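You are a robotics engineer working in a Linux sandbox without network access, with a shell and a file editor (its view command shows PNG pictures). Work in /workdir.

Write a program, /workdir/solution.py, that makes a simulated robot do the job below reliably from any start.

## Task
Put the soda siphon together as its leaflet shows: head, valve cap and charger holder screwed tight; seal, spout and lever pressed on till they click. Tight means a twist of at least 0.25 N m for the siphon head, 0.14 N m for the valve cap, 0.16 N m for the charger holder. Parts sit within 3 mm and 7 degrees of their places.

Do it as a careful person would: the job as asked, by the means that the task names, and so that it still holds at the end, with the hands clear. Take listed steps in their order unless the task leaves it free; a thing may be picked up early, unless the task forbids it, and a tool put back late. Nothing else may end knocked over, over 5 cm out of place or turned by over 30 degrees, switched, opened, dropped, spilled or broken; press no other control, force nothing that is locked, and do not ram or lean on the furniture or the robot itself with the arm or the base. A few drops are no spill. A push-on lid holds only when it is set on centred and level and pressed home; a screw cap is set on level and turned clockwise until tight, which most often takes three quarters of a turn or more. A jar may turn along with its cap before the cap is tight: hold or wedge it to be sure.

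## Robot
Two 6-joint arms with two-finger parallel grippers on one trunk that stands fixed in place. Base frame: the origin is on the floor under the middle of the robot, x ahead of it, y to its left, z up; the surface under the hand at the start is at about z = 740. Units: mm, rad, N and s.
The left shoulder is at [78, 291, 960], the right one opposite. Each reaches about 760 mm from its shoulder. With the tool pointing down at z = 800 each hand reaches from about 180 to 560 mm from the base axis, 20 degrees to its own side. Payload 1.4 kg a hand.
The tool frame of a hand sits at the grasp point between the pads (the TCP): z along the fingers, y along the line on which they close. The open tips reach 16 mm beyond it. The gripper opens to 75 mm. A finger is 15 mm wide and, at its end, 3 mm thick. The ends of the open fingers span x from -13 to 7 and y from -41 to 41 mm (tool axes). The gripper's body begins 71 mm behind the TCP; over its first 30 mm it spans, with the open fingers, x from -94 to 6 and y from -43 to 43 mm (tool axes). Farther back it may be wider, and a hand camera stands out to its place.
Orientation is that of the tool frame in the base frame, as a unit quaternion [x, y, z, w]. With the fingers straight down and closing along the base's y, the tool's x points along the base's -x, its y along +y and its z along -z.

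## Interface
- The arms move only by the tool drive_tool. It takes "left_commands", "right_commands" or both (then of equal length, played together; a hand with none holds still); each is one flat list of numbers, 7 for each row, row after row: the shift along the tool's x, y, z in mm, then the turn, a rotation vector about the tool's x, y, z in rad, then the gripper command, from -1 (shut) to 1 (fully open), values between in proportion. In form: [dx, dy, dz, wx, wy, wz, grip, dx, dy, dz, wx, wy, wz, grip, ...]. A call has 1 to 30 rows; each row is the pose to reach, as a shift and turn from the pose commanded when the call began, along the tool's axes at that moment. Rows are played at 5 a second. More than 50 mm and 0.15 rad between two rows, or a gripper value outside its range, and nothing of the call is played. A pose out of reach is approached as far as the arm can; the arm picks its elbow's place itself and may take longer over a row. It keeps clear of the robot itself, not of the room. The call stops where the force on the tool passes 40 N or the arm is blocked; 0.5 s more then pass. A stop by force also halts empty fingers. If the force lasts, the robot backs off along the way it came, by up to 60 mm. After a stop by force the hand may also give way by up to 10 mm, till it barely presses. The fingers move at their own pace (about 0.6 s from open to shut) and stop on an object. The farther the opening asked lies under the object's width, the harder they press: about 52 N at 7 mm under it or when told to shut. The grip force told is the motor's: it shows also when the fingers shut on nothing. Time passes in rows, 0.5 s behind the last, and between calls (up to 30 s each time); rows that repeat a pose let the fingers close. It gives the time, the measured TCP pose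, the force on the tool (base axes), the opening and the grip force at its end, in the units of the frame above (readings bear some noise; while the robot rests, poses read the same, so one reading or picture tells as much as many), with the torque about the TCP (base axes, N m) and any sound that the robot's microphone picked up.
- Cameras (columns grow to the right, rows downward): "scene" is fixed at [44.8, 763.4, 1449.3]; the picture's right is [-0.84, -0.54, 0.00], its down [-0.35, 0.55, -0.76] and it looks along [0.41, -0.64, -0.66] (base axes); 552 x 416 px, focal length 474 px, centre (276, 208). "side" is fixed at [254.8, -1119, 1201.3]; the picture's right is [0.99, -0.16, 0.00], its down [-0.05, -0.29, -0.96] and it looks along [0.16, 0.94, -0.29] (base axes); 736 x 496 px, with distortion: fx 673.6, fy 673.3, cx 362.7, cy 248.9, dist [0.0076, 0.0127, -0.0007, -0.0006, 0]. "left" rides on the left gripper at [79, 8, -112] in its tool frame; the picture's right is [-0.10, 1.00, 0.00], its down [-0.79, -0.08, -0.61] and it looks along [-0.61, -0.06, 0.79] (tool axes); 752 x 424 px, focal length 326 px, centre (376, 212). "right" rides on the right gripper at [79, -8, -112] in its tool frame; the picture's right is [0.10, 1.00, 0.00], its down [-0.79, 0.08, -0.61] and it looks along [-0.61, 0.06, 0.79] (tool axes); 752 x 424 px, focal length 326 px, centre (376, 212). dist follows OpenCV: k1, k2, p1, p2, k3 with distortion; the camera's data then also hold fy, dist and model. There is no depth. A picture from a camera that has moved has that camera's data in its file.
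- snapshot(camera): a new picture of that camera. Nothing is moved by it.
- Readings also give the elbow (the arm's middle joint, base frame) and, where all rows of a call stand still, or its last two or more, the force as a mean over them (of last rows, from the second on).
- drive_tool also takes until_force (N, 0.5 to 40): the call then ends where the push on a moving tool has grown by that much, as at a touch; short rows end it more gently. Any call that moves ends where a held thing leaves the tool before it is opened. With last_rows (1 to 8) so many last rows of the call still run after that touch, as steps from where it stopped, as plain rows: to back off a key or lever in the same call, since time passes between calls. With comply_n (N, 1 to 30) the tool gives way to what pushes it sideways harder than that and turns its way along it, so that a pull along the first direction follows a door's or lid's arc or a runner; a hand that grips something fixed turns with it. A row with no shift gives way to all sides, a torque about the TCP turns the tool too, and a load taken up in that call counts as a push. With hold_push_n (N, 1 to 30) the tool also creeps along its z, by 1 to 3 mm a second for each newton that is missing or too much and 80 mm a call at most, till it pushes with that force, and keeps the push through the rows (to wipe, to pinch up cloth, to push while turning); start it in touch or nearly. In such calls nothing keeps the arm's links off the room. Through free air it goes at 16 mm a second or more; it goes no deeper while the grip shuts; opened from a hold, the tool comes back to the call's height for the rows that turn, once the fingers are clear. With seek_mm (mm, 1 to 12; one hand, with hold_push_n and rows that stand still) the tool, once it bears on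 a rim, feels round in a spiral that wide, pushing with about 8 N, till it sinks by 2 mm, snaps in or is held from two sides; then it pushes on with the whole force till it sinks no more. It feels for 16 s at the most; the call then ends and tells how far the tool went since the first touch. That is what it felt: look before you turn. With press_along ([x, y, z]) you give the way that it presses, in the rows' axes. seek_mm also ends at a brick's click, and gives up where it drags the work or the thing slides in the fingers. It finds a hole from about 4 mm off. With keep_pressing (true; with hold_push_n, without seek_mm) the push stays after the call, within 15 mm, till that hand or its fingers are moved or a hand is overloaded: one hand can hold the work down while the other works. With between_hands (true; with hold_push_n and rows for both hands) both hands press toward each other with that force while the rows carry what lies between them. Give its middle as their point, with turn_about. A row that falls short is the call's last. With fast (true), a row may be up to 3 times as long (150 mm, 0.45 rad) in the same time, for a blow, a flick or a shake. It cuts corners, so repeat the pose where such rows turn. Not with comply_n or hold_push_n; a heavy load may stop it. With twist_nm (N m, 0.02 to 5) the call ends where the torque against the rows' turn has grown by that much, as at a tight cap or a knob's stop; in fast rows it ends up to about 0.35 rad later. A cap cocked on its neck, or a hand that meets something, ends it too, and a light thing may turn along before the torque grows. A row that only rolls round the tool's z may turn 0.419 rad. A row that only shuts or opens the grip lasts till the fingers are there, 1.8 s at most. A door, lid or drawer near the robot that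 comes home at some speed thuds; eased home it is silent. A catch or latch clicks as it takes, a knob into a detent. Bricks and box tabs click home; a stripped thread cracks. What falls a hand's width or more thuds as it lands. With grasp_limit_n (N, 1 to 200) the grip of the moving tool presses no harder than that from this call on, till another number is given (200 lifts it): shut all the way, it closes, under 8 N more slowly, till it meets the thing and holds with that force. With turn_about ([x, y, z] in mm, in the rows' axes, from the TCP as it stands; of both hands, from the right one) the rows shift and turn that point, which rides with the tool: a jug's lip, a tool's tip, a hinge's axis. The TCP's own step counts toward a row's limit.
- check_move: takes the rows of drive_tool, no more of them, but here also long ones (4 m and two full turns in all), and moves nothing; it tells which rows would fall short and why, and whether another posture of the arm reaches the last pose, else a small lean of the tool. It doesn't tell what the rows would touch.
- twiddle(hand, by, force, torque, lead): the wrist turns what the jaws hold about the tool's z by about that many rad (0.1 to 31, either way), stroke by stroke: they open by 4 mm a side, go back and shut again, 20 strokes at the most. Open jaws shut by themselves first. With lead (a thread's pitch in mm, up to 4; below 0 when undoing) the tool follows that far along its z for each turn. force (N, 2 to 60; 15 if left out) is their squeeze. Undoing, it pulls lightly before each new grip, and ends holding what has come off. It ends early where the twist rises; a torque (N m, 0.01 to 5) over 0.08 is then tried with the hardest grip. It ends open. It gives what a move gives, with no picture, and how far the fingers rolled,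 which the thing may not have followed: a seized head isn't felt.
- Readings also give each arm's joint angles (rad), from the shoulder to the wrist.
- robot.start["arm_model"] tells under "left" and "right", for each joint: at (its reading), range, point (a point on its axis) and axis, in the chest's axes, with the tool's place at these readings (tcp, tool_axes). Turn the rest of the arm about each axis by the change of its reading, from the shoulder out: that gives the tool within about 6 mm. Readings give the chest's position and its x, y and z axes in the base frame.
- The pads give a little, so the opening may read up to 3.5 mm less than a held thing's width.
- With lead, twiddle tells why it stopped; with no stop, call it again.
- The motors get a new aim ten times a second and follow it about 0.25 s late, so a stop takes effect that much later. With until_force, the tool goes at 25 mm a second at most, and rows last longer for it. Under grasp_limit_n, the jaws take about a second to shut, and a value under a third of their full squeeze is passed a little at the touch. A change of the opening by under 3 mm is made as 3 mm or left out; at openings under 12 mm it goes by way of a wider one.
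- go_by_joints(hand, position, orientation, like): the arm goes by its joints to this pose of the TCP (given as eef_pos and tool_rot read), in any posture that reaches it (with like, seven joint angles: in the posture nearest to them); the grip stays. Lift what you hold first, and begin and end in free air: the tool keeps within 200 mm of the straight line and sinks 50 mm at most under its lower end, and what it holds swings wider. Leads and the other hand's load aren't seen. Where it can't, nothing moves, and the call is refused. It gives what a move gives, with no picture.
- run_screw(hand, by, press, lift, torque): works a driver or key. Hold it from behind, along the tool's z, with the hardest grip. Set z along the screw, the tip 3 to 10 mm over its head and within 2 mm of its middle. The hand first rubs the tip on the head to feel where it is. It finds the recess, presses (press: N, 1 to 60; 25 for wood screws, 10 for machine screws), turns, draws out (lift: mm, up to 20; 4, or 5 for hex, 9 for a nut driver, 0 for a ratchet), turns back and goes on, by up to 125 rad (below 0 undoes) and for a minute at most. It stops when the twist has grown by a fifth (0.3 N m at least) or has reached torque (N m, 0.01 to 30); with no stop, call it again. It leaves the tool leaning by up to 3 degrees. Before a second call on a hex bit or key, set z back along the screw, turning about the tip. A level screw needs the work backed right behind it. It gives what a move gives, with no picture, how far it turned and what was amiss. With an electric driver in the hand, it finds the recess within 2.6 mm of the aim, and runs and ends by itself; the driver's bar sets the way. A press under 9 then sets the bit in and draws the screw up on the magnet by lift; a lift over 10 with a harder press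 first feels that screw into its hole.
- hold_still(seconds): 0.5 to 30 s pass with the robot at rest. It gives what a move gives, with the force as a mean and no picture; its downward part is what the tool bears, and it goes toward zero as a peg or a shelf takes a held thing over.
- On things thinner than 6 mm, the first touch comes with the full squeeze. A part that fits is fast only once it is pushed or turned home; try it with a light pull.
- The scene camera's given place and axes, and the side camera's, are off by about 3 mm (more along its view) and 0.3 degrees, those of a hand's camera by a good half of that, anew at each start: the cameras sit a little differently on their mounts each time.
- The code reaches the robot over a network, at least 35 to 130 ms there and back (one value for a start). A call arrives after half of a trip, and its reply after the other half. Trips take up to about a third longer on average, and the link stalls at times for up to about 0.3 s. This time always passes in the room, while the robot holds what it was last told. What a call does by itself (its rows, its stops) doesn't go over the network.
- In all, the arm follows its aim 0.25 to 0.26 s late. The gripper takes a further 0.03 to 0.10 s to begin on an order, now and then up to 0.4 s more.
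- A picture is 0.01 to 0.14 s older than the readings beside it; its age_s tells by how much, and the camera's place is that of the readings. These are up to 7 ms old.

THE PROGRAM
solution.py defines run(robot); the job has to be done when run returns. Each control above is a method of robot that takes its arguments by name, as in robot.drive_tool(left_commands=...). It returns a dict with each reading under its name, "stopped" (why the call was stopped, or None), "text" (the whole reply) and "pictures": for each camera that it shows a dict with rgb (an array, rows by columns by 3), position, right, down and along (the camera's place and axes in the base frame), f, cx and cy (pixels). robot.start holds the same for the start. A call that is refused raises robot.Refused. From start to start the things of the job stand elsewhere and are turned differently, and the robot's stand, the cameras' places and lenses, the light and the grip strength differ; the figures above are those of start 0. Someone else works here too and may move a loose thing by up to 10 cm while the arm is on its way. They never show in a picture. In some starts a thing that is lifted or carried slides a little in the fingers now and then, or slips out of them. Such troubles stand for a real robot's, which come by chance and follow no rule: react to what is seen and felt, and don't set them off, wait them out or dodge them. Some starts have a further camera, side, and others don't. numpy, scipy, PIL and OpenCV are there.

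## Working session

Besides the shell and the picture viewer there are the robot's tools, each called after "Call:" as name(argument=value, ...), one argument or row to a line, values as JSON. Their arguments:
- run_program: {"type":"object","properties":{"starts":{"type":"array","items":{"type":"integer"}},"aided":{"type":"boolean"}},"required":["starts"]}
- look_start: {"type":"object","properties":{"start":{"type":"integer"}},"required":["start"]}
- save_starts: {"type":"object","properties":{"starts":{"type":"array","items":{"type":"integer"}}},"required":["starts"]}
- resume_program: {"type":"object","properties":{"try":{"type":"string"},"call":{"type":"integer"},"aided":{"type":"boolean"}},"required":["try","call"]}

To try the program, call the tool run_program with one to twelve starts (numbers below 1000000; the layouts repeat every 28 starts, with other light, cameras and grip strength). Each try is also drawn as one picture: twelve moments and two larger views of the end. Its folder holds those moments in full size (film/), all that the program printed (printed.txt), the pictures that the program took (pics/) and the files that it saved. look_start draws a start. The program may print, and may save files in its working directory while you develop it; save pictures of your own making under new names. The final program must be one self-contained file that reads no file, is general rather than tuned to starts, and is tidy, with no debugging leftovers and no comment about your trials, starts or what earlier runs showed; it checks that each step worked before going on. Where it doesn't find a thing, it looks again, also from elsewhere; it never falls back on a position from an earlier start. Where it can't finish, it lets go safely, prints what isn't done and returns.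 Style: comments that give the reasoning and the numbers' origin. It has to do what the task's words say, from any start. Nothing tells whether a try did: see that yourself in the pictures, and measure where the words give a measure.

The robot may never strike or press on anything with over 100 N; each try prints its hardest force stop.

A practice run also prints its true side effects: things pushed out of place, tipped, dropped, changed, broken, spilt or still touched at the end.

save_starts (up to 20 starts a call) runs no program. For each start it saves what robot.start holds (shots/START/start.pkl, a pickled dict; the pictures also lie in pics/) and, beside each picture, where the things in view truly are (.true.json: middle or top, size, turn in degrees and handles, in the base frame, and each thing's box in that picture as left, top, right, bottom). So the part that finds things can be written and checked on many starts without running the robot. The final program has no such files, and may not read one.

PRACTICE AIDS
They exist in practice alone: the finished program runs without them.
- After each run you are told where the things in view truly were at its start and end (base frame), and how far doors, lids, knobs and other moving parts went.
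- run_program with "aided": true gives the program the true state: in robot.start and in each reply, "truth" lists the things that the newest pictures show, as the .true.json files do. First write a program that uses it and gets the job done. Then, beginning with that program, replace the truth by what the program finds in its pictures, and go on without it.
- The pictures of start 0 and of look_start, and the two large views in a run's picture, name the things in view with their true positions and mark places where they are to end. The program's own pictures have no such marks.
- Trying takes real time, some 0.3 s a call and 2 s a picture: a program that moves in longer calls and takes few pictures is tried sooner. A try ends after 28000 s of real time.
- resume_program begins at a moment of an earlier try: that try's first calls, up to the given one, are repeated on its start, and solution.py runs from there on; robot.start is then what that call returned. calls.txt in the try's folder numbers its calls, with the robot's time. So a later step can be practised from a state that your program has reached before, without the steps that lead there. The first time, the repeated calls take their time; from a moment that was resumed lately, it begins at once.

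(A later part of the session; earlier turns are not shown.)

```bash
cd /workdir; cat src/h_plans.py
```

```text
# ---------------------------------------------------------------------------
# Where each part goes, and how to hold it on the way
# ---------------------------------------------------------------------------

@dataclass
class Seat:
    parent: str
    T: np.ndarray  # the fitted part's pose on its parent
    entry: float  # how far above that it first meets anything
    rim: float = -99.0  # the height on the fitted part that fingers have to stay above
    loose: float = 0.0  # how far above its place it stands till it is screwed or pressed home
    droop: float = 5.0  # and by how many degrees it may lean till then

    @property
    def mouth(self):
        """The height above its place at which a part enters its bore, or else meets its pin or thread."""
        return self.rim if self.rim > 0 else self.entry


SEATS = {
    "collar": Seat("bottle", shift(z=157.8), 27.2),
    "sleeve": Seat("bottle", shift(z=129), 56, 56),
    "riser": Seat("bottle", shift(z=15.8), 172.3, 172.3),
    "gasket": Seat("bottle", shift(z=191.2), 5, -2, 2, 9),
    "head": Seat("bottle", shift(z=171), 28, loose=9),
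    "piston": Seat("head", shift(z=40), 22, 22),
    "spring": Seat("head", shift(z=47.5), 28, 14.5),
    "cap": Seat("head", shift(z=52), 12, loose=4.5),
    "spout": Seat("head", pose(SPOUT_PIN) @ shift(z=40) @ turn("z", 180), 11.5, 0, 3, 12),
    "seal": Seat("head", pose(INLET) @ shift(z=40), 9.5, 8.7, 3, 9),
    "charger": Seat("head", pose(INLET) @ shift(z=40), 9.7),
    "holder": Seat("head", pose(INLET) @ shift(z=40), 64, loose=6),
    "lever": Seat("head", pose(LEVER_PIN) @ shift(z=40) @ turn("z", -90), 11.5, 0, 3, 12),
}


@dataclass
class Hold:
    """A place where a part can be gripped."""
    frame: np.ndarray  # on the part, midway between the pads; they close along its y
    width: float
    round: bool = True  # whether they may as well close along any other line square to its z
    cost: float = 0.0


HOLDS = {
    "bottle": [Hold(shift(z=175), 35.2)],
    "collar": [Hold(shift(z=6), 56), Hold(shift(z=9), 56, cost=0.5)],
    "sleeve": [Hold(shift(z=57.4), 34.8), Hold(shift(z=46), 24.6, cost=1)],
    "riser": [Hold(shift(z=173.8), 31.6), Hold(shift(z=148), 8, cost=1)],
    "gasket": [Hold(shift(z=5), 34), Hold(shift(z=7), 34, cost=0.5)],
    "head": [Hold(shift(z=52), 22.4), Hold(shift(z=12), 46.4, cost=6)],
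    "piston": [Hold(shift(z=31), 4.8), Hold(shift(z=17), 4.8, cost=1)],
    "spring": [Hold(shift(z=12.5), 11.4), Hold(shift(z=15), 11.4)],
    "cap": [Hold(shift(z=9), 32)],
    "spout": [Hold(shift(z=10), 15.4)],
    "seal": [Hold(shift(z=9), 19), Hold(shift(z=10), 19, cost=0.7), Hold(shift(z=11.7), 19, cost=3)],
    "charger": [Hold(shift(z=46), 17.6), Hold(shift(z=53), 17.6, cost=0.5)],
    "holder": [Hold(shift(z=48), 29.6)],
    "lever": [Hold(shift(z=38), 15.8), Hold(shift(z=20), 15.8), Hold(shift(62, 0, 40.6) @ turn("x", 90), 6.4, False, 1)],
}

PLAY = 7.0  # between each open finger and the part
BACK = 45.0  # the straight approach to a grasp
HOVER = 10.0  # above a part's entry, where the way through free air ends
SPINS = ROUND | {"head"}  # these may be set down turned any way about their own axis


@dataclass
class Grasp:
    hand: str
    T: np.ndarray  # the tool's pose on the part
    hold: Hold
    cost: float = 0.0

    @property
    def opening(self):
        return min(self.hold.width + 2 * PLAY, OPEN)


@dataclass
class Family:
    """Grasps between which a held part changes by no more than a spin that doesn't matter."""
    hold: Hold
    cost: float
    poses: np.ndarray


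@functools.cache
def families(name):
    """All grasps in which the fingers meet a part only where they should."""
    found, (heights, backs, thick) = [], np.array(FINGER_SECTIONS[::-1]).T
    for hold, lean, depth in itertools.product(HOLDS[name], range(-170, 181, 10), (9, 6, 3.5)):
        poses = (hold.frame @ spins(10 if hold.round else 180) @ turn("y", -lean) @ DOWN @ shift(-1, 0, depth - 16))
        tried = poses[:1] if name in ROUND else poses
        x, y, z = np.moveaxis((SHAPES[name].skin - tried[:, None, :3, 3]) @ tried[:, :3, :3], -1, 0)
        between = (x < 7) & (z < 17) & (x > np.interp(z, heights, backs) - 1)
        out = np.abs(y) - hold.width / 2
        bad = (between & (out > 0.5) & (out < PLAY + np.interp(z, heights, thick) + 3)) | ((z < -60) & (x < 15) & (x > -105))
        poses = poses[np.broadcast_to(~bad.any(axis=1), len(poses))]
        found += [Family(hold, hold.cost + (9 - depth) / 5, group)
                  for group in ([poses] if name in SPINS else poses[:, None]) if len(group)]
    return found


def strain(q, margin=0.05):
    """The cost of postures so near a limit of the arm."""
    spare = leeway(q)
    return np.where(spare < margin, np.inf, 25 * np.maximum(0.35 - spare, 0) ** 2)


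def crowding(clearance, margin=2.5):
    return np.inf if clearance < margin else (NEAR - clearance) ** 2 / 60


def cheapest(costs, further, tries, most=np.inf):
    """The least sum of a cost and a further one that is slow to reckon, and its index; None if all are infinite.

    It gives up after so many tries once something will do, else after the most.
    """
    best, chosen = np.inf, None
    for count, index in enumerate(np.argsort(costs)):
        if costs[index] >= best or count >= (most if chosen is None else tries):
            break
        cost = costs[index] + further(index)
        if cost < best:
            best, chosen = cost, index
    return best, chosen


def release_height(name, T, width):
    """How far above its seat a part has to be let go, so that the fingers stay off the rim."""
    points = apply(T, hand_points("left", round(width), False)[0])
    tips = points[np.linalg.norm(points[:, :2], axis=1) < 22, 2].min(initial=999)
    return max(SEATS[name].rim + 1 - tips, SEATS[name].loose)


class Station:
    """A pose in which a part is taken or left, with what that costs in each of some families of grasps.

    A subclass tells which poses the tool passes through there, and what else speaks against a grasp.
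    A plan keeps full margins; once the part is in hand, a small share of them has to do.
    """

    def __init__(self, planner, rooms, name, T, kinds, share=1.0):
        self.planner, self.rooms, self.name, self.T, self.kinds, self.known = planner, rooms, name, T, kinds, {}
        self.share, self.around = share, planner.bodies(name, *SIDE)
        self.starts = np.cumsum([0] + [len(family.poses) for family in kinds])
        self.poses = np.concatenate([family.poses for family in kinds])
        bias = self.bias() + np.repeat(planner.whim(len(kinds)), np.diff(self.starts))
        fine, self.costs = np.isfinite(bias), {hand: bias.copy() for hand in rooms}
        way = self.way(fine)
        for hand, costs in self.costs.items():
            costs[fine] += strain(planner.posture(hand, way), 0.07 * share - 0.02).max(axis=0, initial=0)
            for lean in self.leans:
                costs[fine] += 1.5 * (leeway(planner.posture(hand, way[[0, -1]] @ lean)).min(axis=0) < 0.02)
        self.rough = np.array([np.minimum.reduceat(costs, self.starts[:-1]) for costs in self.costs.values()])

    def least(self, extra=0.0):
        """The cost of the best grasp of all, given extra costs by hand and family."""
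        hands, count = list(self.rooms), len(self.kinds)
        return cheapest((self.rough + extra + [family.cost for family in self.kinds]).ravel(), lambda index: (
            self.best(hands[index // count], index % count)[0] - self.rough.flat[index]), 8, 500)[0]

    def hidden(self, hand, T):
        """Whether something else stands between the hand's camera and its fingertips, which would then work blindly."""
        eye, tips = apply(T @ shift(z=-18), camera_mount(hand)[:3, 3]), apply(T, (0, 0, 8))
        return cast(self.around, eye, unit(tips - eye)[None])[0][0] < math.dist(eye, tips) - 15

    def best(self, hand, kind):
        """The cost and the tool's pose on the part for the best of a family, the things around allowed for."""
        def further(index):
            clearance = NEAR
            for T in self.way([self.starts[kind] + index])[:, 0]:
                opening = min(self.kinds[kind].hold.width + 2 * self.play, OPEN)
                clearance = min(clearance, self.rooms[hand].clearance(T, self.planner.posture(hand, T), opening))
                if clearance < 2.5 * self.share:
                    break
            cost = crowding(clearance, 2.5 * self.share)
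            return cost if np.isinf(cost) else cost + 4 * self.hidden(hand, self.T @ self.poses[self.starts[kind] + index])

        if (hand, kind) not in self.known:
            cost, index = cheapest(self.costs[hand][self.starts[kind]:self.starts[kind + 1]], further, 4)
            self.known[hand, kind] = cost, None if index is None else self.kinds[kind].poses[index]
        return self.known[hand, kind]


class OnTable(Station):
    play, leans = PLAY, ()

    def bias(self):
        """Best are fingers that point down and close on a level line."""
        tools = self.T @ self.poses
        slant, down = np.abs(tools[:, 2, 1]), -tools[:, 2, 2]
        tips = tools[:, 2] @ (6, 0, 16, 1)
        fine = (down > 0.25 * self.share) & (slant < 0.7 - 0.1 * self.share) & (tips > TABLE + 0.7 * self.share)
        return np.where(fine, 3 * slant + 2 * (1 - down), np.inf)

    def way(self, which):
        tools = self.T @ self.poses[which]
        return np.array([tools, tools @ shift(z=-BACK / 2), tools @ shift(z=-BACK), shift(z=25) @ tools])


class OnSeat(Station):
    # The hand has to make up for its own errors, and for a part that pivots between the pads.
    play, leans = 3.0, [turn(axis, side * degrees) for axis, degrees in zip("xyyz", (5, 6, 12, 5)) for side in (-1, 1)]

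    def bias(self):
        self.low = np.repeat([release_height(self.name, family.poses[0], family.hold.width) for family in self.kinds],
                             np.diff(self.starts))
        # The part has to be well inside its seat's mouth before it is let go.
        seat = SEATS[self.name]
        limit = max(seat.mouth - 1.5 - min(seat.mouth / 5, 3) * self.share, seat.loose)
        return np.where(self.low <= limit, self.low / 15, np.inf)

    def way(self, which):
        tools, entry = self.T @ self.poses[which], SEATS[self.name].entry
        low = tools.copy()
        low[:, 2, 3] += self.low[which] + 3
        return np.array([low, low @ shift(z=-15), low @ shift(z=-35), shift(z=entry / 2 + HOVER) @ tools,
                         shift(z=entry + HOVER) @ tools])


def rough_transfer(start, end):
    """Hands by families: the cost of taking a part from one station to another, the things around left aside."""
    return start.rough + end.rough + [family.cost for family in start.kinds]


def transfer(start, end):
    """The best grasp that takes a part from one station to another, or None."""
    hands, count = list(start.rooms), len(start.kinds)

    def further(index):
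        row, kind = divmod(index, count)
        there = end.best(hands[row], kind)[0] - end.rough[row, kind]
        return there if np.isinf(there) else there + start.best(hands[row], kind)[0] - start.rough[row, kind]

    cost, index = cheapest(rough_transfer(start, end).ravel(), further, 30, 500)
    if index is not None:
        hand, kind = hands[index // count], index % count
        return Grasp(hand, start.best(hand, kind)[1], start.kinds[kind].hold, cost)


class Planner(Arms):
    def __init__(self, robot):
        super().__init__(robot)
        self.setbacks = 0

    def whim(self, count):
        """Costs by chance, which grow with each setback in a step, so that what failed isn't just repeated."""
        return 0.5 * max(self.setbacks - 1, 0) * self.chance.random(count)

    def seat(self, name):
        return self.pose(SEATS[name].parent) @ SEATS[name].T

    def height(self, name):
        """How far a part is above its seat."""
        return (inv(self.seat(name)) @ self.pose(name))[2, 3]

    def astray(self, name):
        """The way sideways that would centre a part on its seat. One that goes into a bore counts at its mouth."""
        level = max(SEATS[name].rim - self.height(name), 0)
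        return (apply(self.seat(name), (0, 0, level + self.height(name))) - apply(self.pose(name), (0, 0, level)))[:2]

    def over_seat(self, name):
        return name in SEATS and np.linalg.norm(self.astray(name)) < 15

    def rooms(self, *but):
        """What each arm has to keep clear of while the other is parked."""
        return {hand: Room(self, hand, OTHER[hand], *but) for hand in SIDE}

    def free_spots(self, name):
        """Places on bare table with room for a thing, well apart, the best first."""
        free = cKDTree(np.vstack([apply(self.pose(other), SHAPES[other].skin)[:, :2]
                                  for other in self.things() if other != name])).query(PLACES)[0]
        radius = 45 if name == "bottle" else SHAPES[name].radius
        costs = np.maximum(65 + radius - free, 0) ** 2 / 900
        costs += np.linalg.norm((PLACES - (320 if name == "bottle" else 390, 0)) * (1, 0.8), axis=2) / 40
        if name == "bottle":
            # Up at the head, the fingers can point down only within 385 mm of a shoulder. The other hand has to watch.
            near, far = np.sort([np.linalg.norm(PLACES - shoulder(hand)[:2], axis=2) for hand in SIDE], axis=0)
            costs += np.maximum(near - 370, 0) / 15 + np.maximum(far - 600, 0) / 30
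        costs[(np.minimum(free, depth_within(self.vacant)) < radius + 15) | (PLACES[..., 0] < 250)] = np.inf
        while np.isfinite(costs).any():
            spot = PLACES.reshape(-1, 2)[costs.argmin()]
            costs[np.linalg.norm(PLACES - spot, axis=2) < 90] = np.inf
            yield spot

    def plan(self, name, share=1.0, roll=0, good=6):
        """The grasp in which to lift a part, and the station to set it down at first if no good grasp also fits it.

        With a roll, the hand comes at the part askew by so many degrees, and the closing pads tilt it to suit.
        """
        rooms, kinds = self.rooms(), families(name)
        askew = [Family(family.hold, family.cost, family.poses @ turn("z", roll)) for family in kinds]
        here = OnTable(self, rooms, name, self.pose(name), askew, share)
        seat = OnSeat(self, rooms, name, self.seat(name), kinds, share)
        direct = transfer(here, seat)
        if direct and direct.cost < good:
            return direct, None
        stops = [OnTable(self, rooms, name, resting(name, rest, *spot, degrees), kinds)
                 for spot in itertools.islice(self.free_spots(name), 5) for rest in SETTLED[name]
                 for degrees in bearings(rest, 30, name in SPINS)]

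        def further(index):
            with self.supposing(name, stops[index].T):
                stops[index].rooms = self.rooms()
            legs = transfer(here, stops[index]), transfer(stops[index], seat)
            return sum(leg.cost if leg else np.inf for leg in legs) - rough[index]

        rough = np.array([rough_transfer(here, stop).min() + rough_transfer(stop, seat).min() for stop in stops])
        cost, index = cheapest(rough, further, 6, 30)
        # Setting a part down on the way has to be worth it.
        if index is None or (direct and direct.cost < cost / 2 + 3):
            return direct, None
        return transfer(here, stops[index]), stops[index]

    def low_way(self, hand, goal, shun):
        """Tool poses that take the bottle to a goal low over the table, and round other things as far as it shuns them.

        It is tall and heavy: should it slip, it stays upright only if it lands flat and from a small height.
        """
        start, places, tops = self.pose(hand), PLACES.reshape(-1, 2), 30.0 * (depth_within(self.vacant) < 45).ravel()
        for name in set(self.things()) - {"bottle"}:
            near = cKDTree(apply(self.pose(name), SHAPES[name].skin)[:, :2]).query(places)[0] < 45 + 15
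            tops[near] = np.maximum(tops[near], highest(name, self.pose(name)) - TABLE)
        grid, ends = cKDTree(places), np.array([(T @ self.local["bottle"])[:3, 3] for T in (start, goal)])
        (first, last), far = grid.query(ends[:, :2])[1], np.linalg.norm(places - shoulder(hand)[:2], axis=1)
        costs = 1 + shun * (4 * (tops > 0) + tops / 8) + np.abs(far - np.clip(far, *sorted(far[[first, last]]))) / 8
        steps = grid.sparse_distance_matrix(grid, 1.5 * CELL).multiply(costs)
        path, before = [first], dijkstra(steps, indices=last, return_predecessors=True)[1]
        while path[-1] != last:
            path.append(before[path[-1]])
        # It rises before it comes to a thing, and the grid's corners are rounded.
        feet = np.c_[places[path], TABLE + 20 + maximum_filter1d(tops[path], 5)]
        feet = np.vstack([ends[0], uniform_filter1d(feet, 5, axis=0, mode="nearest"), ends[1]])
        poses = [pose(foot, blend(start, goal, k / (len(feet) - 1)) @ self.local["bottle"]) @ inv(self.local["bottle"])
                 for k, foot in enumerate(feet)]
        room, postures = Room(self, hand), self.posture(hand, np.array(poses))
        clear = all(room.clearance(T, q, self.opening[hand]) > 5 for T, q in zip(poses, postures))
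        return poses if clear and leeway(postures).min() > 0 else None

    def view(self, hand, spot, radius, across, drop=0):
        """Takes a hand's camera to see a spot well, at a wide angle to other lines of sight; tells whether it could."""
        # A large thing is seen from farther off, and one on the table also from higher up, clear of its neighbours.
        low = spot[2] < TABLE + 60
        others, wide, steepness = self.bodies(*SIDE), max(radius - 35, 0) / 3 + 6 * low, 55 if low else 30
        worker = gripper(OTHER[hand], shift(z=-min(drop, 12)) @ self.pose(OTHER[hand]), self.opening[OTHER[hand]])
        leaflet = [body for body in others if body[0] is SHAPES["leaflet"]]
        targets = spot + np.mgrid[-1:2, -1:2, -1:2].reshape(3, -1).T * (radius / 2, radius / 2, 5)
        # The spot is put in the upper half of the picture, which the fingers leave free.
        fars, holds = zip(*[(far, shift(z=-far) @ turn("z", roll) @ turn("x", -up) @ turn("y", aside)
                             @ inv(camera_mount(hand))) for far in np.array((150, 190, 240, 310)) + 9 * wide
                            for roll in range(0, 360, 30) for aside, up in ((0, 14), (-20, 12), (20, 12))])
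        poses, costs = [], []
        for around, down in itertools.product(range(0, 360, 15), (12, 22, 35, 50, 65)):
            sight = turn("z", around) @ turn("y", 90 + down)
            eye = spot - 200 * sight[:3, 2]
            rays, lengths = unit(targets - eye), np.linalg.norm(targets - eye, axis=1)
            hidden = (cast(others, eye, rays)[0] < lengths - 2 * radius) | (cast(worker, eye, rays)[0] < lengths)
            printed = np.isfinite(cast(leaflet, eye, rays)[0])  # print behind a thing may pass for its edges
            cost = 5 * hidden.mean() + printed.mean() + abs(down - steepness) / (30 if low else 50)
            cost += sum(2.5 * (unit(line[:2]) @ unit(sight[:2, 2])) ** 2 for line in across)
            poses.extend(pose(spot) @ sight @ holds)
            costs.extend(cost + np.array(fars) / 80)
        room, postures = Room(self, hand, drop=drop), self.posture(hand, np.array(poses))

        def further(index):
            clearance = room.clearance(poses[index], postures[index], OPEN, True) - wide
            return np.inf if clearance < 18 else max(35 - clearance, 0) / 20

        costs = costs + strain(postures, 0.1) + self.whim(len(costs))
        for _ in range(4):
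            if (index := cheapest(costs, further, 200, 1000)[1]) is None:
                break
            try:
                self.travel(hand, poses[index], OPEN, (20, 20))
                return True
            except NoWay:
                costs[np.abs(postures - postures[index]).max(axis=1) < 0.6] = np.inf
        return False
```

```bash
cd /workdir; cat src/g_motion.py src/d_belief.py
```

```text
# ---------------------------------------------------------------------------
# Keeping clear of things, and moving
# ---------------------------------------------------------------------------

class Trouble(Exception):
    """A step didn't go as it should. The caller makes things safe and tries again."""


class Lost(Trouble):
    """A thing can't be found."""


class NoWay(Trouble):
    """An arm can't get to where it should, and hasn't set out."""


BALL = unit(Shape(box(ROBOT, (-1, 1), (-1, 1), (-1, 1)), step=0.6).skin)
LEVERS = np.array([750, 700, 500, 300, 230, 150])  # the most that a point of the hand moves per rad of each joint
NEAR, FAR = 14.0, 50.0  # clearance beyond this doesn't matter to a hand at work, and to one on its way
PARKED = (300, 430, 1030, 30, 14)


def aimed(hand, x, y, z, yaw, lean):
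    """A tool pose of the left hand, or its mirror image for the right one."""
    return shift(x, SIDE[hand] * y, z) @ turn("z", SIDE[hand] * yaw) @ turn("y", -lean) @ DOWN


@functools.cache
def hand_points(hand, opening, coarse):
    """Points over a hand and the margin that each needs: none at the fingertips, 6 mm from the palm back."""
    points = np.vstack([apply(T, shape.skin) for shape, T in gripper(hand, pose(), opening)])
    tips = points[:, 2] > -25
    points = np.vstack([thinned(points[tips], 6 if coarse else 2.5), thinned(points[~tips], 14 if coarse else 10)])
    return points, np.interp(points[:, 2], (-70, -15), (6, 0))


class Room:
    """All that one arm and its load have to keep clear of, as a cloud of points. The other may yet sink by drop."""

    def __init__(self, sight, hand, *but, drop=0):
        self.sight, self.hand, other = sight, hand, OTHER[hand]
        names = [name for name in sight.things() if name not in but]
        clouds = {name: apply(sight.pose(name), SHAPES[name].skin) for name in names}
        load = [clouds.pop(name) for name in names if sight.root(name) == hand]
        self.load = thinned(apply(inv(sight.pose(hand)), np.vstack(load)), 5) if load else np.zeros((0, 3))
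        if other not in but:
            arm = np.vstack([apply(sight.pose(other), hand_points(other, round(sight.opening[other]), False)[0])]
                            + [middle + radius * BALL for middle, radius in zip(*limbs(other, sight.q[other]))]
                            + [clouds.pop(name) for name in names if sight.root(name) == other])
            clouds[other] = np.vstack([arm - sunk * UP for sunk in np.linspace(0, drop, math.ceil(drop / 15) + 1)])
        self.tree = cKDTree(np.vstack([TRUNK.skin, *clouds.values()]))

    def clearance(self, T, q, opening, travelling=False):
        """The least distance to anything. The table and the load count only for a travelling arm."""
        (points, margins), (middles, radii) = hand_points(self.hand, round(opening), travelling), limbs(self.hand, q)
        if travelling:
            points, margins = np.vstack([points, self.load]), np.r_[margins, np.zeros(len(self.load))]
        points = apply(T, points)
        above, far = min(points[:, 2].min(), (middles[:, 2] - radii).min()) - self.sight.floor, FAR if travelling else NEAR
        gaps = [far, (self.tree.query(points, distance_upper_bound=far + 6)[0] - margins).min(),
                (self.tree.query(middles)[0] - radii).min(), above / 2 if travelling else far * (above > 0.7)]
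        if points[:, 0].min() < 220 + far:
            # The robot goes by its readings, and keeps some 20 mm between its trunk and the hand as if that were open.
            read = apply(chain(self.hand, q)[0], hand_points(self.hand, OPEN, True)[0])
            gaps.append(TRUNK_TREE.query(read, distance_upper_bound=far + 20)[0].min() - 20)
        return min(gaps)

    def clearance_at(self, q):
        T = self.sight.corrected(self.hand, chain(self.hand, q)[0], error_terms(self.hand, q))
        return self.clearance(T, q, self.sight.opening[self.hand], True)

    def route(self, start, end, margins):
        """Joint angles to pass through on a short way that keeps clear, less only near its ends.

        It is sought once for each of the margins, among ever more postures.
        """
        ends = [(q, self.clearance_at(q) - 1.5) for q in (start, end)]
        inmost = min(100, outreach(start) - 10, outreach(end) - 10)

        def slack(q):
            needed = min(margin, *[spare + margin / 400 * np.abs(q - at) @ LEVERS for at, spare in ends])
            return min(self.clearance_at(q) - needed, outreach(q) - inmost)

        def passable(a, b):
            if any(slack(a + (b - a) * share) < 0 for share in (0.15, 0.5, 0.85, 0.05, 0.3, 0.7)):
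                return False
            way, length = 0, np.abs(b - a) @ LEVERS + 1e-6
            while way < length:
                spare = slack(a + (b - a) * way / length)
                if spare < 0:
                    return False
                way += spare + 8
            return True

        nodes, fresh, chance = [start, end], [joints(self.hand, aimed(self.hand, *PARKED))], self.sight.chance
        for q, up, back in itertools.product((start, end), (0, 60, 140), (0, 30, 70)):
            fresh.append(joints(self.hand, shift(z=up) @ chain(self.hand, q)[0] @ shift(z=-back)))
        known = {}
        for margin in margins:
            # The wrist's joints may meet their stops 0.1 rad before their readings do.
            nodes += [q for q in np.clip(fresh, JOINT_LOW + 0.14, JOINT_HIGH - 0.14)
                      if q[2] > FOREARM_BEND + 0.15 and chain(self.hand, q)[0][0, 3] > 170 and slack(q) > 0]
            cost = np.linalg.norm((np.array(nodes)[:, None] - nodes) * LEVERS, axis=2) + 80
            while True:
                total, before = dijkstra(cost, indices=1, return_predecessors=True)
                if np.isinf(total[0]):
                    break
                path = [0]
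                while path[-1] != 1:
                    path.append(before[path[-1]])
                # The first and the last leg are the likeliest to be barred.
                legs = list(zip(path, path[1:]))
                for i, j in [legs[0], legs[-1][::-1], *legs[1:-1]]:
                    key = (min(i, j), max(i, j), margin)
                    if key not in known:
                        known[key] = passable(nodes[i], nodes[j])
                    if not known[key]:
                        cost[i, j] = cost[j, i] = np.inf
                        break
                else:
                    return [nodes[i] for i in path]
            fresh = [start + (end - start) * share + chance.normal(0, 0.2 if share in (0, 1) else 0.4, 6)
                     for share in (*[0, 1] * 10, *chance.random(15))]
        raise NoWay(f"there is no clear way for the {self.hand} arm")


class Arms(Sight):
    """Moves the hands to where they are truly wanted, as far as the arms' errors are known."""

    def __init__(self, robot):
        super().__init__()
        self.robot, self.grip, self.chance = robot, dict.fromkeys(SIDE, OPEN), np.random.default_rng(0)
        self.force = {hand: np.zeros(3) for hand in SIDE}  # what each hand is made to push with
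        self.floor = TABLE + 185  # till the table has been seen, the bottle may stand anywhere
        self.clicked = False
        self.take(robot.start)

    def take(self, reply):
        self.last = reply
        self.clicked |= any(sound in reply.get("heard", "") for sound in ("snap", "click"))
        for hand in SIDE:
            T = pose(reply[hand + "_eef_pos"], Rotation.from_quat(reply[hand + "_tool_rot"]).as_matrix())
            self.note(hand, T, np.delete(reply[hand + "_joint angles"], 2))
            self.opening[hand] = reply[hand + "_gripper_width"]
        return reply

    def snap(self, hand):
        return self.develop(hand, self.robot.snapshot(camera=hand)["pictures"][hand])

    def play(self, hand, readings, force=None, **options):
        """Sends the tool through poses as it reads them, and changes its push to a force on the way.

        The poses count from the present reading, so a sag or a push stays.
        """
        forces = np.linspace(self.force[hand], self.force[hand] if force is None else force, len(readings) + 1)
        sent, *goals = [leading(hand, T, push) for T, push in zip([self.read[hand], *readings], forces)]
        grip = 2 * self.grip[hand] / OPEN - 1
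        rows = [float(value) for T in inv(sent) @ goals for value in (*T[:3, 3], *rotvec(T), grip)]
        reply = self.take(self.robot.drive_tool(**{hand + "_commands": rows}, **options))
        # After a stop the robot commands the pose that it reads, which ends any push.
        self.force[hand] = forces[-1] * (not reply["stopped"])
        return reply

    def bear(self, hand, force):
        """Pushes with a force on what the hand touches or holds."""
        return self.play(hand, [self.read[hand]] * (2 + int(np.linalg.norm(force - self.force[hand]) / 3)), force)

    def follow(self, hand, way, pace):
        """Follows a way (from 0..1 to a reading) at so many mm a row, easing in and out; nothing may stop it."""
        marks = [way(share) for share in np.linspace(0, 1, 9)]
        steps = np.array([gap(a, b) for a, b in zip(marks, marks[1:])]).reshape(-1, 2, 3)
        count = int(8 * (np.linalg.norm(steps, axis=2) / (pace, 0.0028 * pace)).max() * np.pi / 2) + 1
        shares = np.r_[(1 - np.cos(np.linspace(0, np.pi, count + 1))) / 2, 1]
        for rows in np.array_split(np.arange(1, len(shares)), len(shares) // 24 + 1):
            poses = np.array([way(share) for share in shares[rows[0] - 1:rows[-1] + 1]])
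            reply = self.play(hand, poses[1:])
            if reply["stopped"]:
                raise Trouble(f"the {hand} arm was stopped")
            if np.linalg.norm(gap(self.read[hand], poses[-1])[:3]) > 25:
                # The soft wrist may be held back by centimetres without a stop; the rows are then taken back.
                if "out of reach" not in reply["text"]:
                    self.play(hand, self.read[hand] @ inv(poses[-1]) @ poses[-2::-1])
                raise Trouble(f"the {hand} arm was held back")

    def spare(self, hand, T):
        """The arm's leeway with the tool truly at a pose."""
        return leeway(joints(hand, self.reading_for(hand, T)))

    def slide(self, hand, goal, pace=20.0):
        """Moves the tool along a straight line."""
        start = self.pose(hand)
        if min(self.spare(hand, blend(start, goal, share)) for share in (0.5, 1)) < -0.05:
            raise NoWay(f"the {hand} arm can't reach where it should")
        self.follow(hand, lambda share: self.reading_for(hand, blend(start, goal, share)), pace)

    def thread(self, hand, poses, pace):
        """Moves the tool through poses that lie close together."""
        marks = np.cumsum([0] + [np.linalg.norm(gap(a, b)[:3]) + 0.1 for a, b in zip(poses, poses[1:])])

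        def way(share):
            index, rest = divmod(min(np.interp(share, marks / marks[-1], range(len(poses))), len(poses) - 1.001), 1)
            return self.reading_for(hand, blend(poses[int(index)], poses[int(index) + 1], rest))

        self.follow(hand, way, pace)

    def withdraw(self, hand, far):
        """Draws the tool straight back, as much of the way as the arm can."""
        goals = [self.pose(hand) @ shift(z=-back) for back in np.linspace(0, far, 8)]
        self.slide(hand, goals[np.cumprod([self.spare(hand, T) > -0.015 for T in goals[1:]]).sum()])

    def step(self, hand, way, pace=3.0, **options):
        """Shifts the tool from where it was last sent, without turning it."""
        count = min(int(np.linalg.norm(way) / pace) + 1, 28)
        shares = [*np.arange(1, count + 1) / count, 1]
        return self.play(hand, [pose(share * np.array(way)) @ self.read[hand] for share in shares], **options)

    def spin(self, hand, middle, degrees, **options):
        """Turns the tool clockwise about an upright axis; tells how far it went."""
        start = self.pose(hand)
        self.play(hand, [self.reading_for(hand, pose(middle) @ turn("z", -a) @ pose(-middle) @ start)
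                         for a in np.linspace(0, degrees, int(abs(degrees) / 6) + 2)[1:]], **options)
        return -math.degrees(gap(start, self.pose(hand))[5])

    def settle(self, hand, goal, within):
        """Brings the fingertips near their goal, unless something holds them back; tells how far off they stay.

        A joint that reverses makes the tool land up to 5 mm off. So each correction is made on a short way back,
        and the tool always arrives from the same side, which leaves some 0.4 mm to chance.
        """
        for tries in range(5):
            miss = apply(goal, (0, 0, 12)) - apply(self.pose(hand), (0, 0, 12))
            if np.linalg.norm(miss * (1, 1, 0.6)) < within or tries == 4 or (tries > 1 and np.linalg.norm(miss) > 3):
                return np.linalg.norm(miss)
            self.play(hand, [pose(0.8 * miss) @ self.read[hand] @ shift(z=-back) for back in (5, 5, 2.5, 0, 0)])

    def travel(self, hand, goal, opening=None, margins=(20, 20, 20, 13, 13, 13, 9, 9)):
        """Takes the tool to a goal by a way that is clear, and sets the fingers at whichever end there is room."""
        end, room = joints(hand, self.reading_for(hand, goal)), Room(self, hand)
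        if leeway(end) < -0.02:
            raise NoWay(f"the {hand} arm can't reach where it should")
        here, behind = (room.clearance_at(joints(hand, self.read[hand] @ shift(z=-back))) for back in (0, 35))
        if not len(room.load) and here < 8 and behind > here + 3:
            self.withdraw(hand, 35)
        if opening and opening != self.grip[hand] and room.clearance(self.pose(hand), self.q[hand], opening, True) > 8:
            self.fingers(hand, opening)
        for b in room.route(joints(hand, self.read[hand]), end, margins)[1:]:
            a = joints(hand, self.read[hand])
            self.follow(hand, lambda share: chain(hand, a + (b - a) * share)[0], 40.0)
        if opening and opening != self.grip[hand]:
            self.fingers(hand, opening)

    def fingers(self, hand, opening, **options):
        self.grip[hand] = min(opening, OPEN)
        self.play(hand, [self.read[hand]] * 3, **options)


# ---------------------------------------------------------------------------
# What is known: one Kalman filter over the errors of both arms and the poses of all things
# ---------------------------------------------------------------------------

def sigmas(mm, degrees):
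    """Six standard deviations of a twist, from one or three each for shift and turn."""
    return np.r_[np.broadcast_to(mm, 3), np.radians(np.broadcast_to(degrees, 3))]


# What error_terms leaves unexplained: about a millimetre, alike in postures within half a radian.
DRIFT, DRIFT_SPAN = sigmas(0.9, 0.2), 0.8


class Belief:
    """A tree of frames. Each hangs on a parent (None is the table) and has six error states, a twist in itself.

    Every picture ties a camera to the things it shows, so the arms' errors are learnt as the job goes
    on, and the pose of a held part against its seat ends up far better known than either alone.
    """

    def __init__(self):
        self.parent, self.local, self.index = {}, {}, {}
        self.read, self.q, self.terms, self.errors = {}, {}, {}, {}
        self.P = np.zeros((0, 0))
        for hand in SIDE:
            count = error_terms(hand, JOINT_LOW).shape[1]
            self.errors[hand] = np.zeros(count)
            self.errors[hand][SAG_TERMS] = 2
            self.reserve(hand + " arm", np.eye(count))
            self.add(hand, hand + " arm", pose(), np.diag(DRIFT ** 2))
            self.add(hand + " eye", hand, camera_mount(hand), np.diag(sigmas(1.7, 0.2) ** 2))

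    def reserve(self, name, spread):
        if name not in self.index:
            self.index[name] = slice(len(self.P), len(self.P) + len(spread))
            self.P = np.pad(self.P, (0, len(spread)))
        own = self.index[name]
        self.P[own, :] = self.P[:, own] = 0
        self.P[own, own] = spread

    def add(self, name, parent, local, spread):
        self.parent[name], self.local[name] = parent, local
        self.reserve(name, spread)

    @contextlib.contextmanager
    def supposing(self, name, T):
        """Has a thing stand at another pose for a while, to reckon with."""
        start, self.local[name] = self.local[name], inv(self.pose(self.parent[name])) @ T
        try:
            yield
        finally:
            self.local[name] = start

    def things(self):
        return [name for name in self.parent if name in SHAPES]

    def root(self, name):
        """The hand that carries a thing, or the lowest thing of its stack."""
        while name not in SIDE and self.parent[name]:
            name = self.parent[name]
        return name

    def note(self, hand, T, q):
        """Takes in a reading of an arm."""
        if hand in self.q:
            keep, own = math.exp(-np.linalg.norm(q - self.q[hand]) / DRIFT_SPAN), self.index[hand]
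            self.local[hand] = blend(pose(), self.local[hand], keep)
            self.P[own, :] *= keep
            self.P[:, own] *= keep
            self.P[own, own] += np.diag(DRIFT ** 2) * (1 - keep ** 2)
        self.read[hand], self.q[hand], self.terms[hand] = T, q, error_terms(hand, q)

    def corrected(self, hand, T, terms):
        shift_, turn_ = np.split(terms @ self.errors[hand], 2)
        return nudge(T, np.r_[shift_ + np.cross(turn_, T[:3, 3]), turn_])

    def reading_for(self, hand, goal):
        """What the arm will read when its tool truly is at the goal."""
        T = goal
        for _ in range(3):
            true = self.corrected(hand, T, error_terms(hand, joints(hand, T))) @ self.local[hand]
            T = nudge(T, gap(true, goal))
        return T

    def posture(self, hand, T):
        """Nearly the joint angles for one true pose or many: only the two largest kinds of error are allowed for."""
        errors = self.errors[hand]
        return joints(hand, pose(-errors[6:9] * SHOULDER_ERROR[:3]) @ T) - errors[:6] * OFFSETS

    def pose(self, name):
        if name is None:
            return pose()
        if name.endswith(" arm"):
            hand = name.split()[0]
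            return self.corrected(hand, self.read[hand], self.terms[hand])
        return self.pose(self.parent[name]) @ self.local[name]

    def jacobian(self, name):
        """From the error states to the frame's twist about the base origin."""
        J = np.zeros((6, len(self.P)))
        while name and not name.endswith(" arm"):
            J[:, self.index[name]] = adjoint(self.pose(name))
            name = self.parent[name]
        if name:
            J[:, self.index[name]] = self.terms[name.split()[0]]
        return J

    def relative(self, name, other, frame=None):
        """From the error states to a frame's twist against another, told in the given frame or its own."""
        return adjoint(inv(self.pose(name) if frame is None else frame)) @ (self.jacobian(name) - self.jacobian(other))

    def spread(self, name, other, frame=None):
        H = self.relative(name, other, frame)
        return H @ self.P @ H.T

    def learn(self, H, information, pull):
        """Takes in a measurement of H times the errors, given as its information matrix and vector."""
        PH = self.P @ H.T
        gain = PH @ np.linalg.inv(np.eye(len(H)) + information @ H @ PH)
        self.P -= gain @ information @ PH.T
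        self.P = (self.P + self.P.T) / 2
        change = gain @ pull
        for name in self.parent:
            self.local[name] = moved(self.local[name], change[self.index[name]])
        for hand in SIDE:
            self.errors[hand] += change[self.index[hand + " arm"]]

    def loosen(self, name, noise, frame=None):
        """Admits that a frame may have moved, by six sigmas told in the given frame or its own."""
        A = np.eye(6) if frame is None else adjoint(inv(self.pose(name)) @ frame)
        self.P[self.index[name], self.index[name]] += A @ np.diag(noise ** 2) @ A.T

    def hang(self, name, parent, T, frame, kept, noise):
        """Hangs a thing on a new parent at pose T. Its errors along the kept axes of a frame stay, the others end."""
        rows = adjoint(inv(T) @ frame) @ np.diag(kept) @ self.relative(name, parent, frame)
        own, across = self.index[name], rows @ self.P
        itself = across @ rows.T
        self.P[own, :], self.P[:, own] = across, across.T
        self.P[own, own] = itself
        self.parent[name], self.local[name] = parent, inv(self.pose(parent)) @ T
        self.loosen(name, noise, frame)
```

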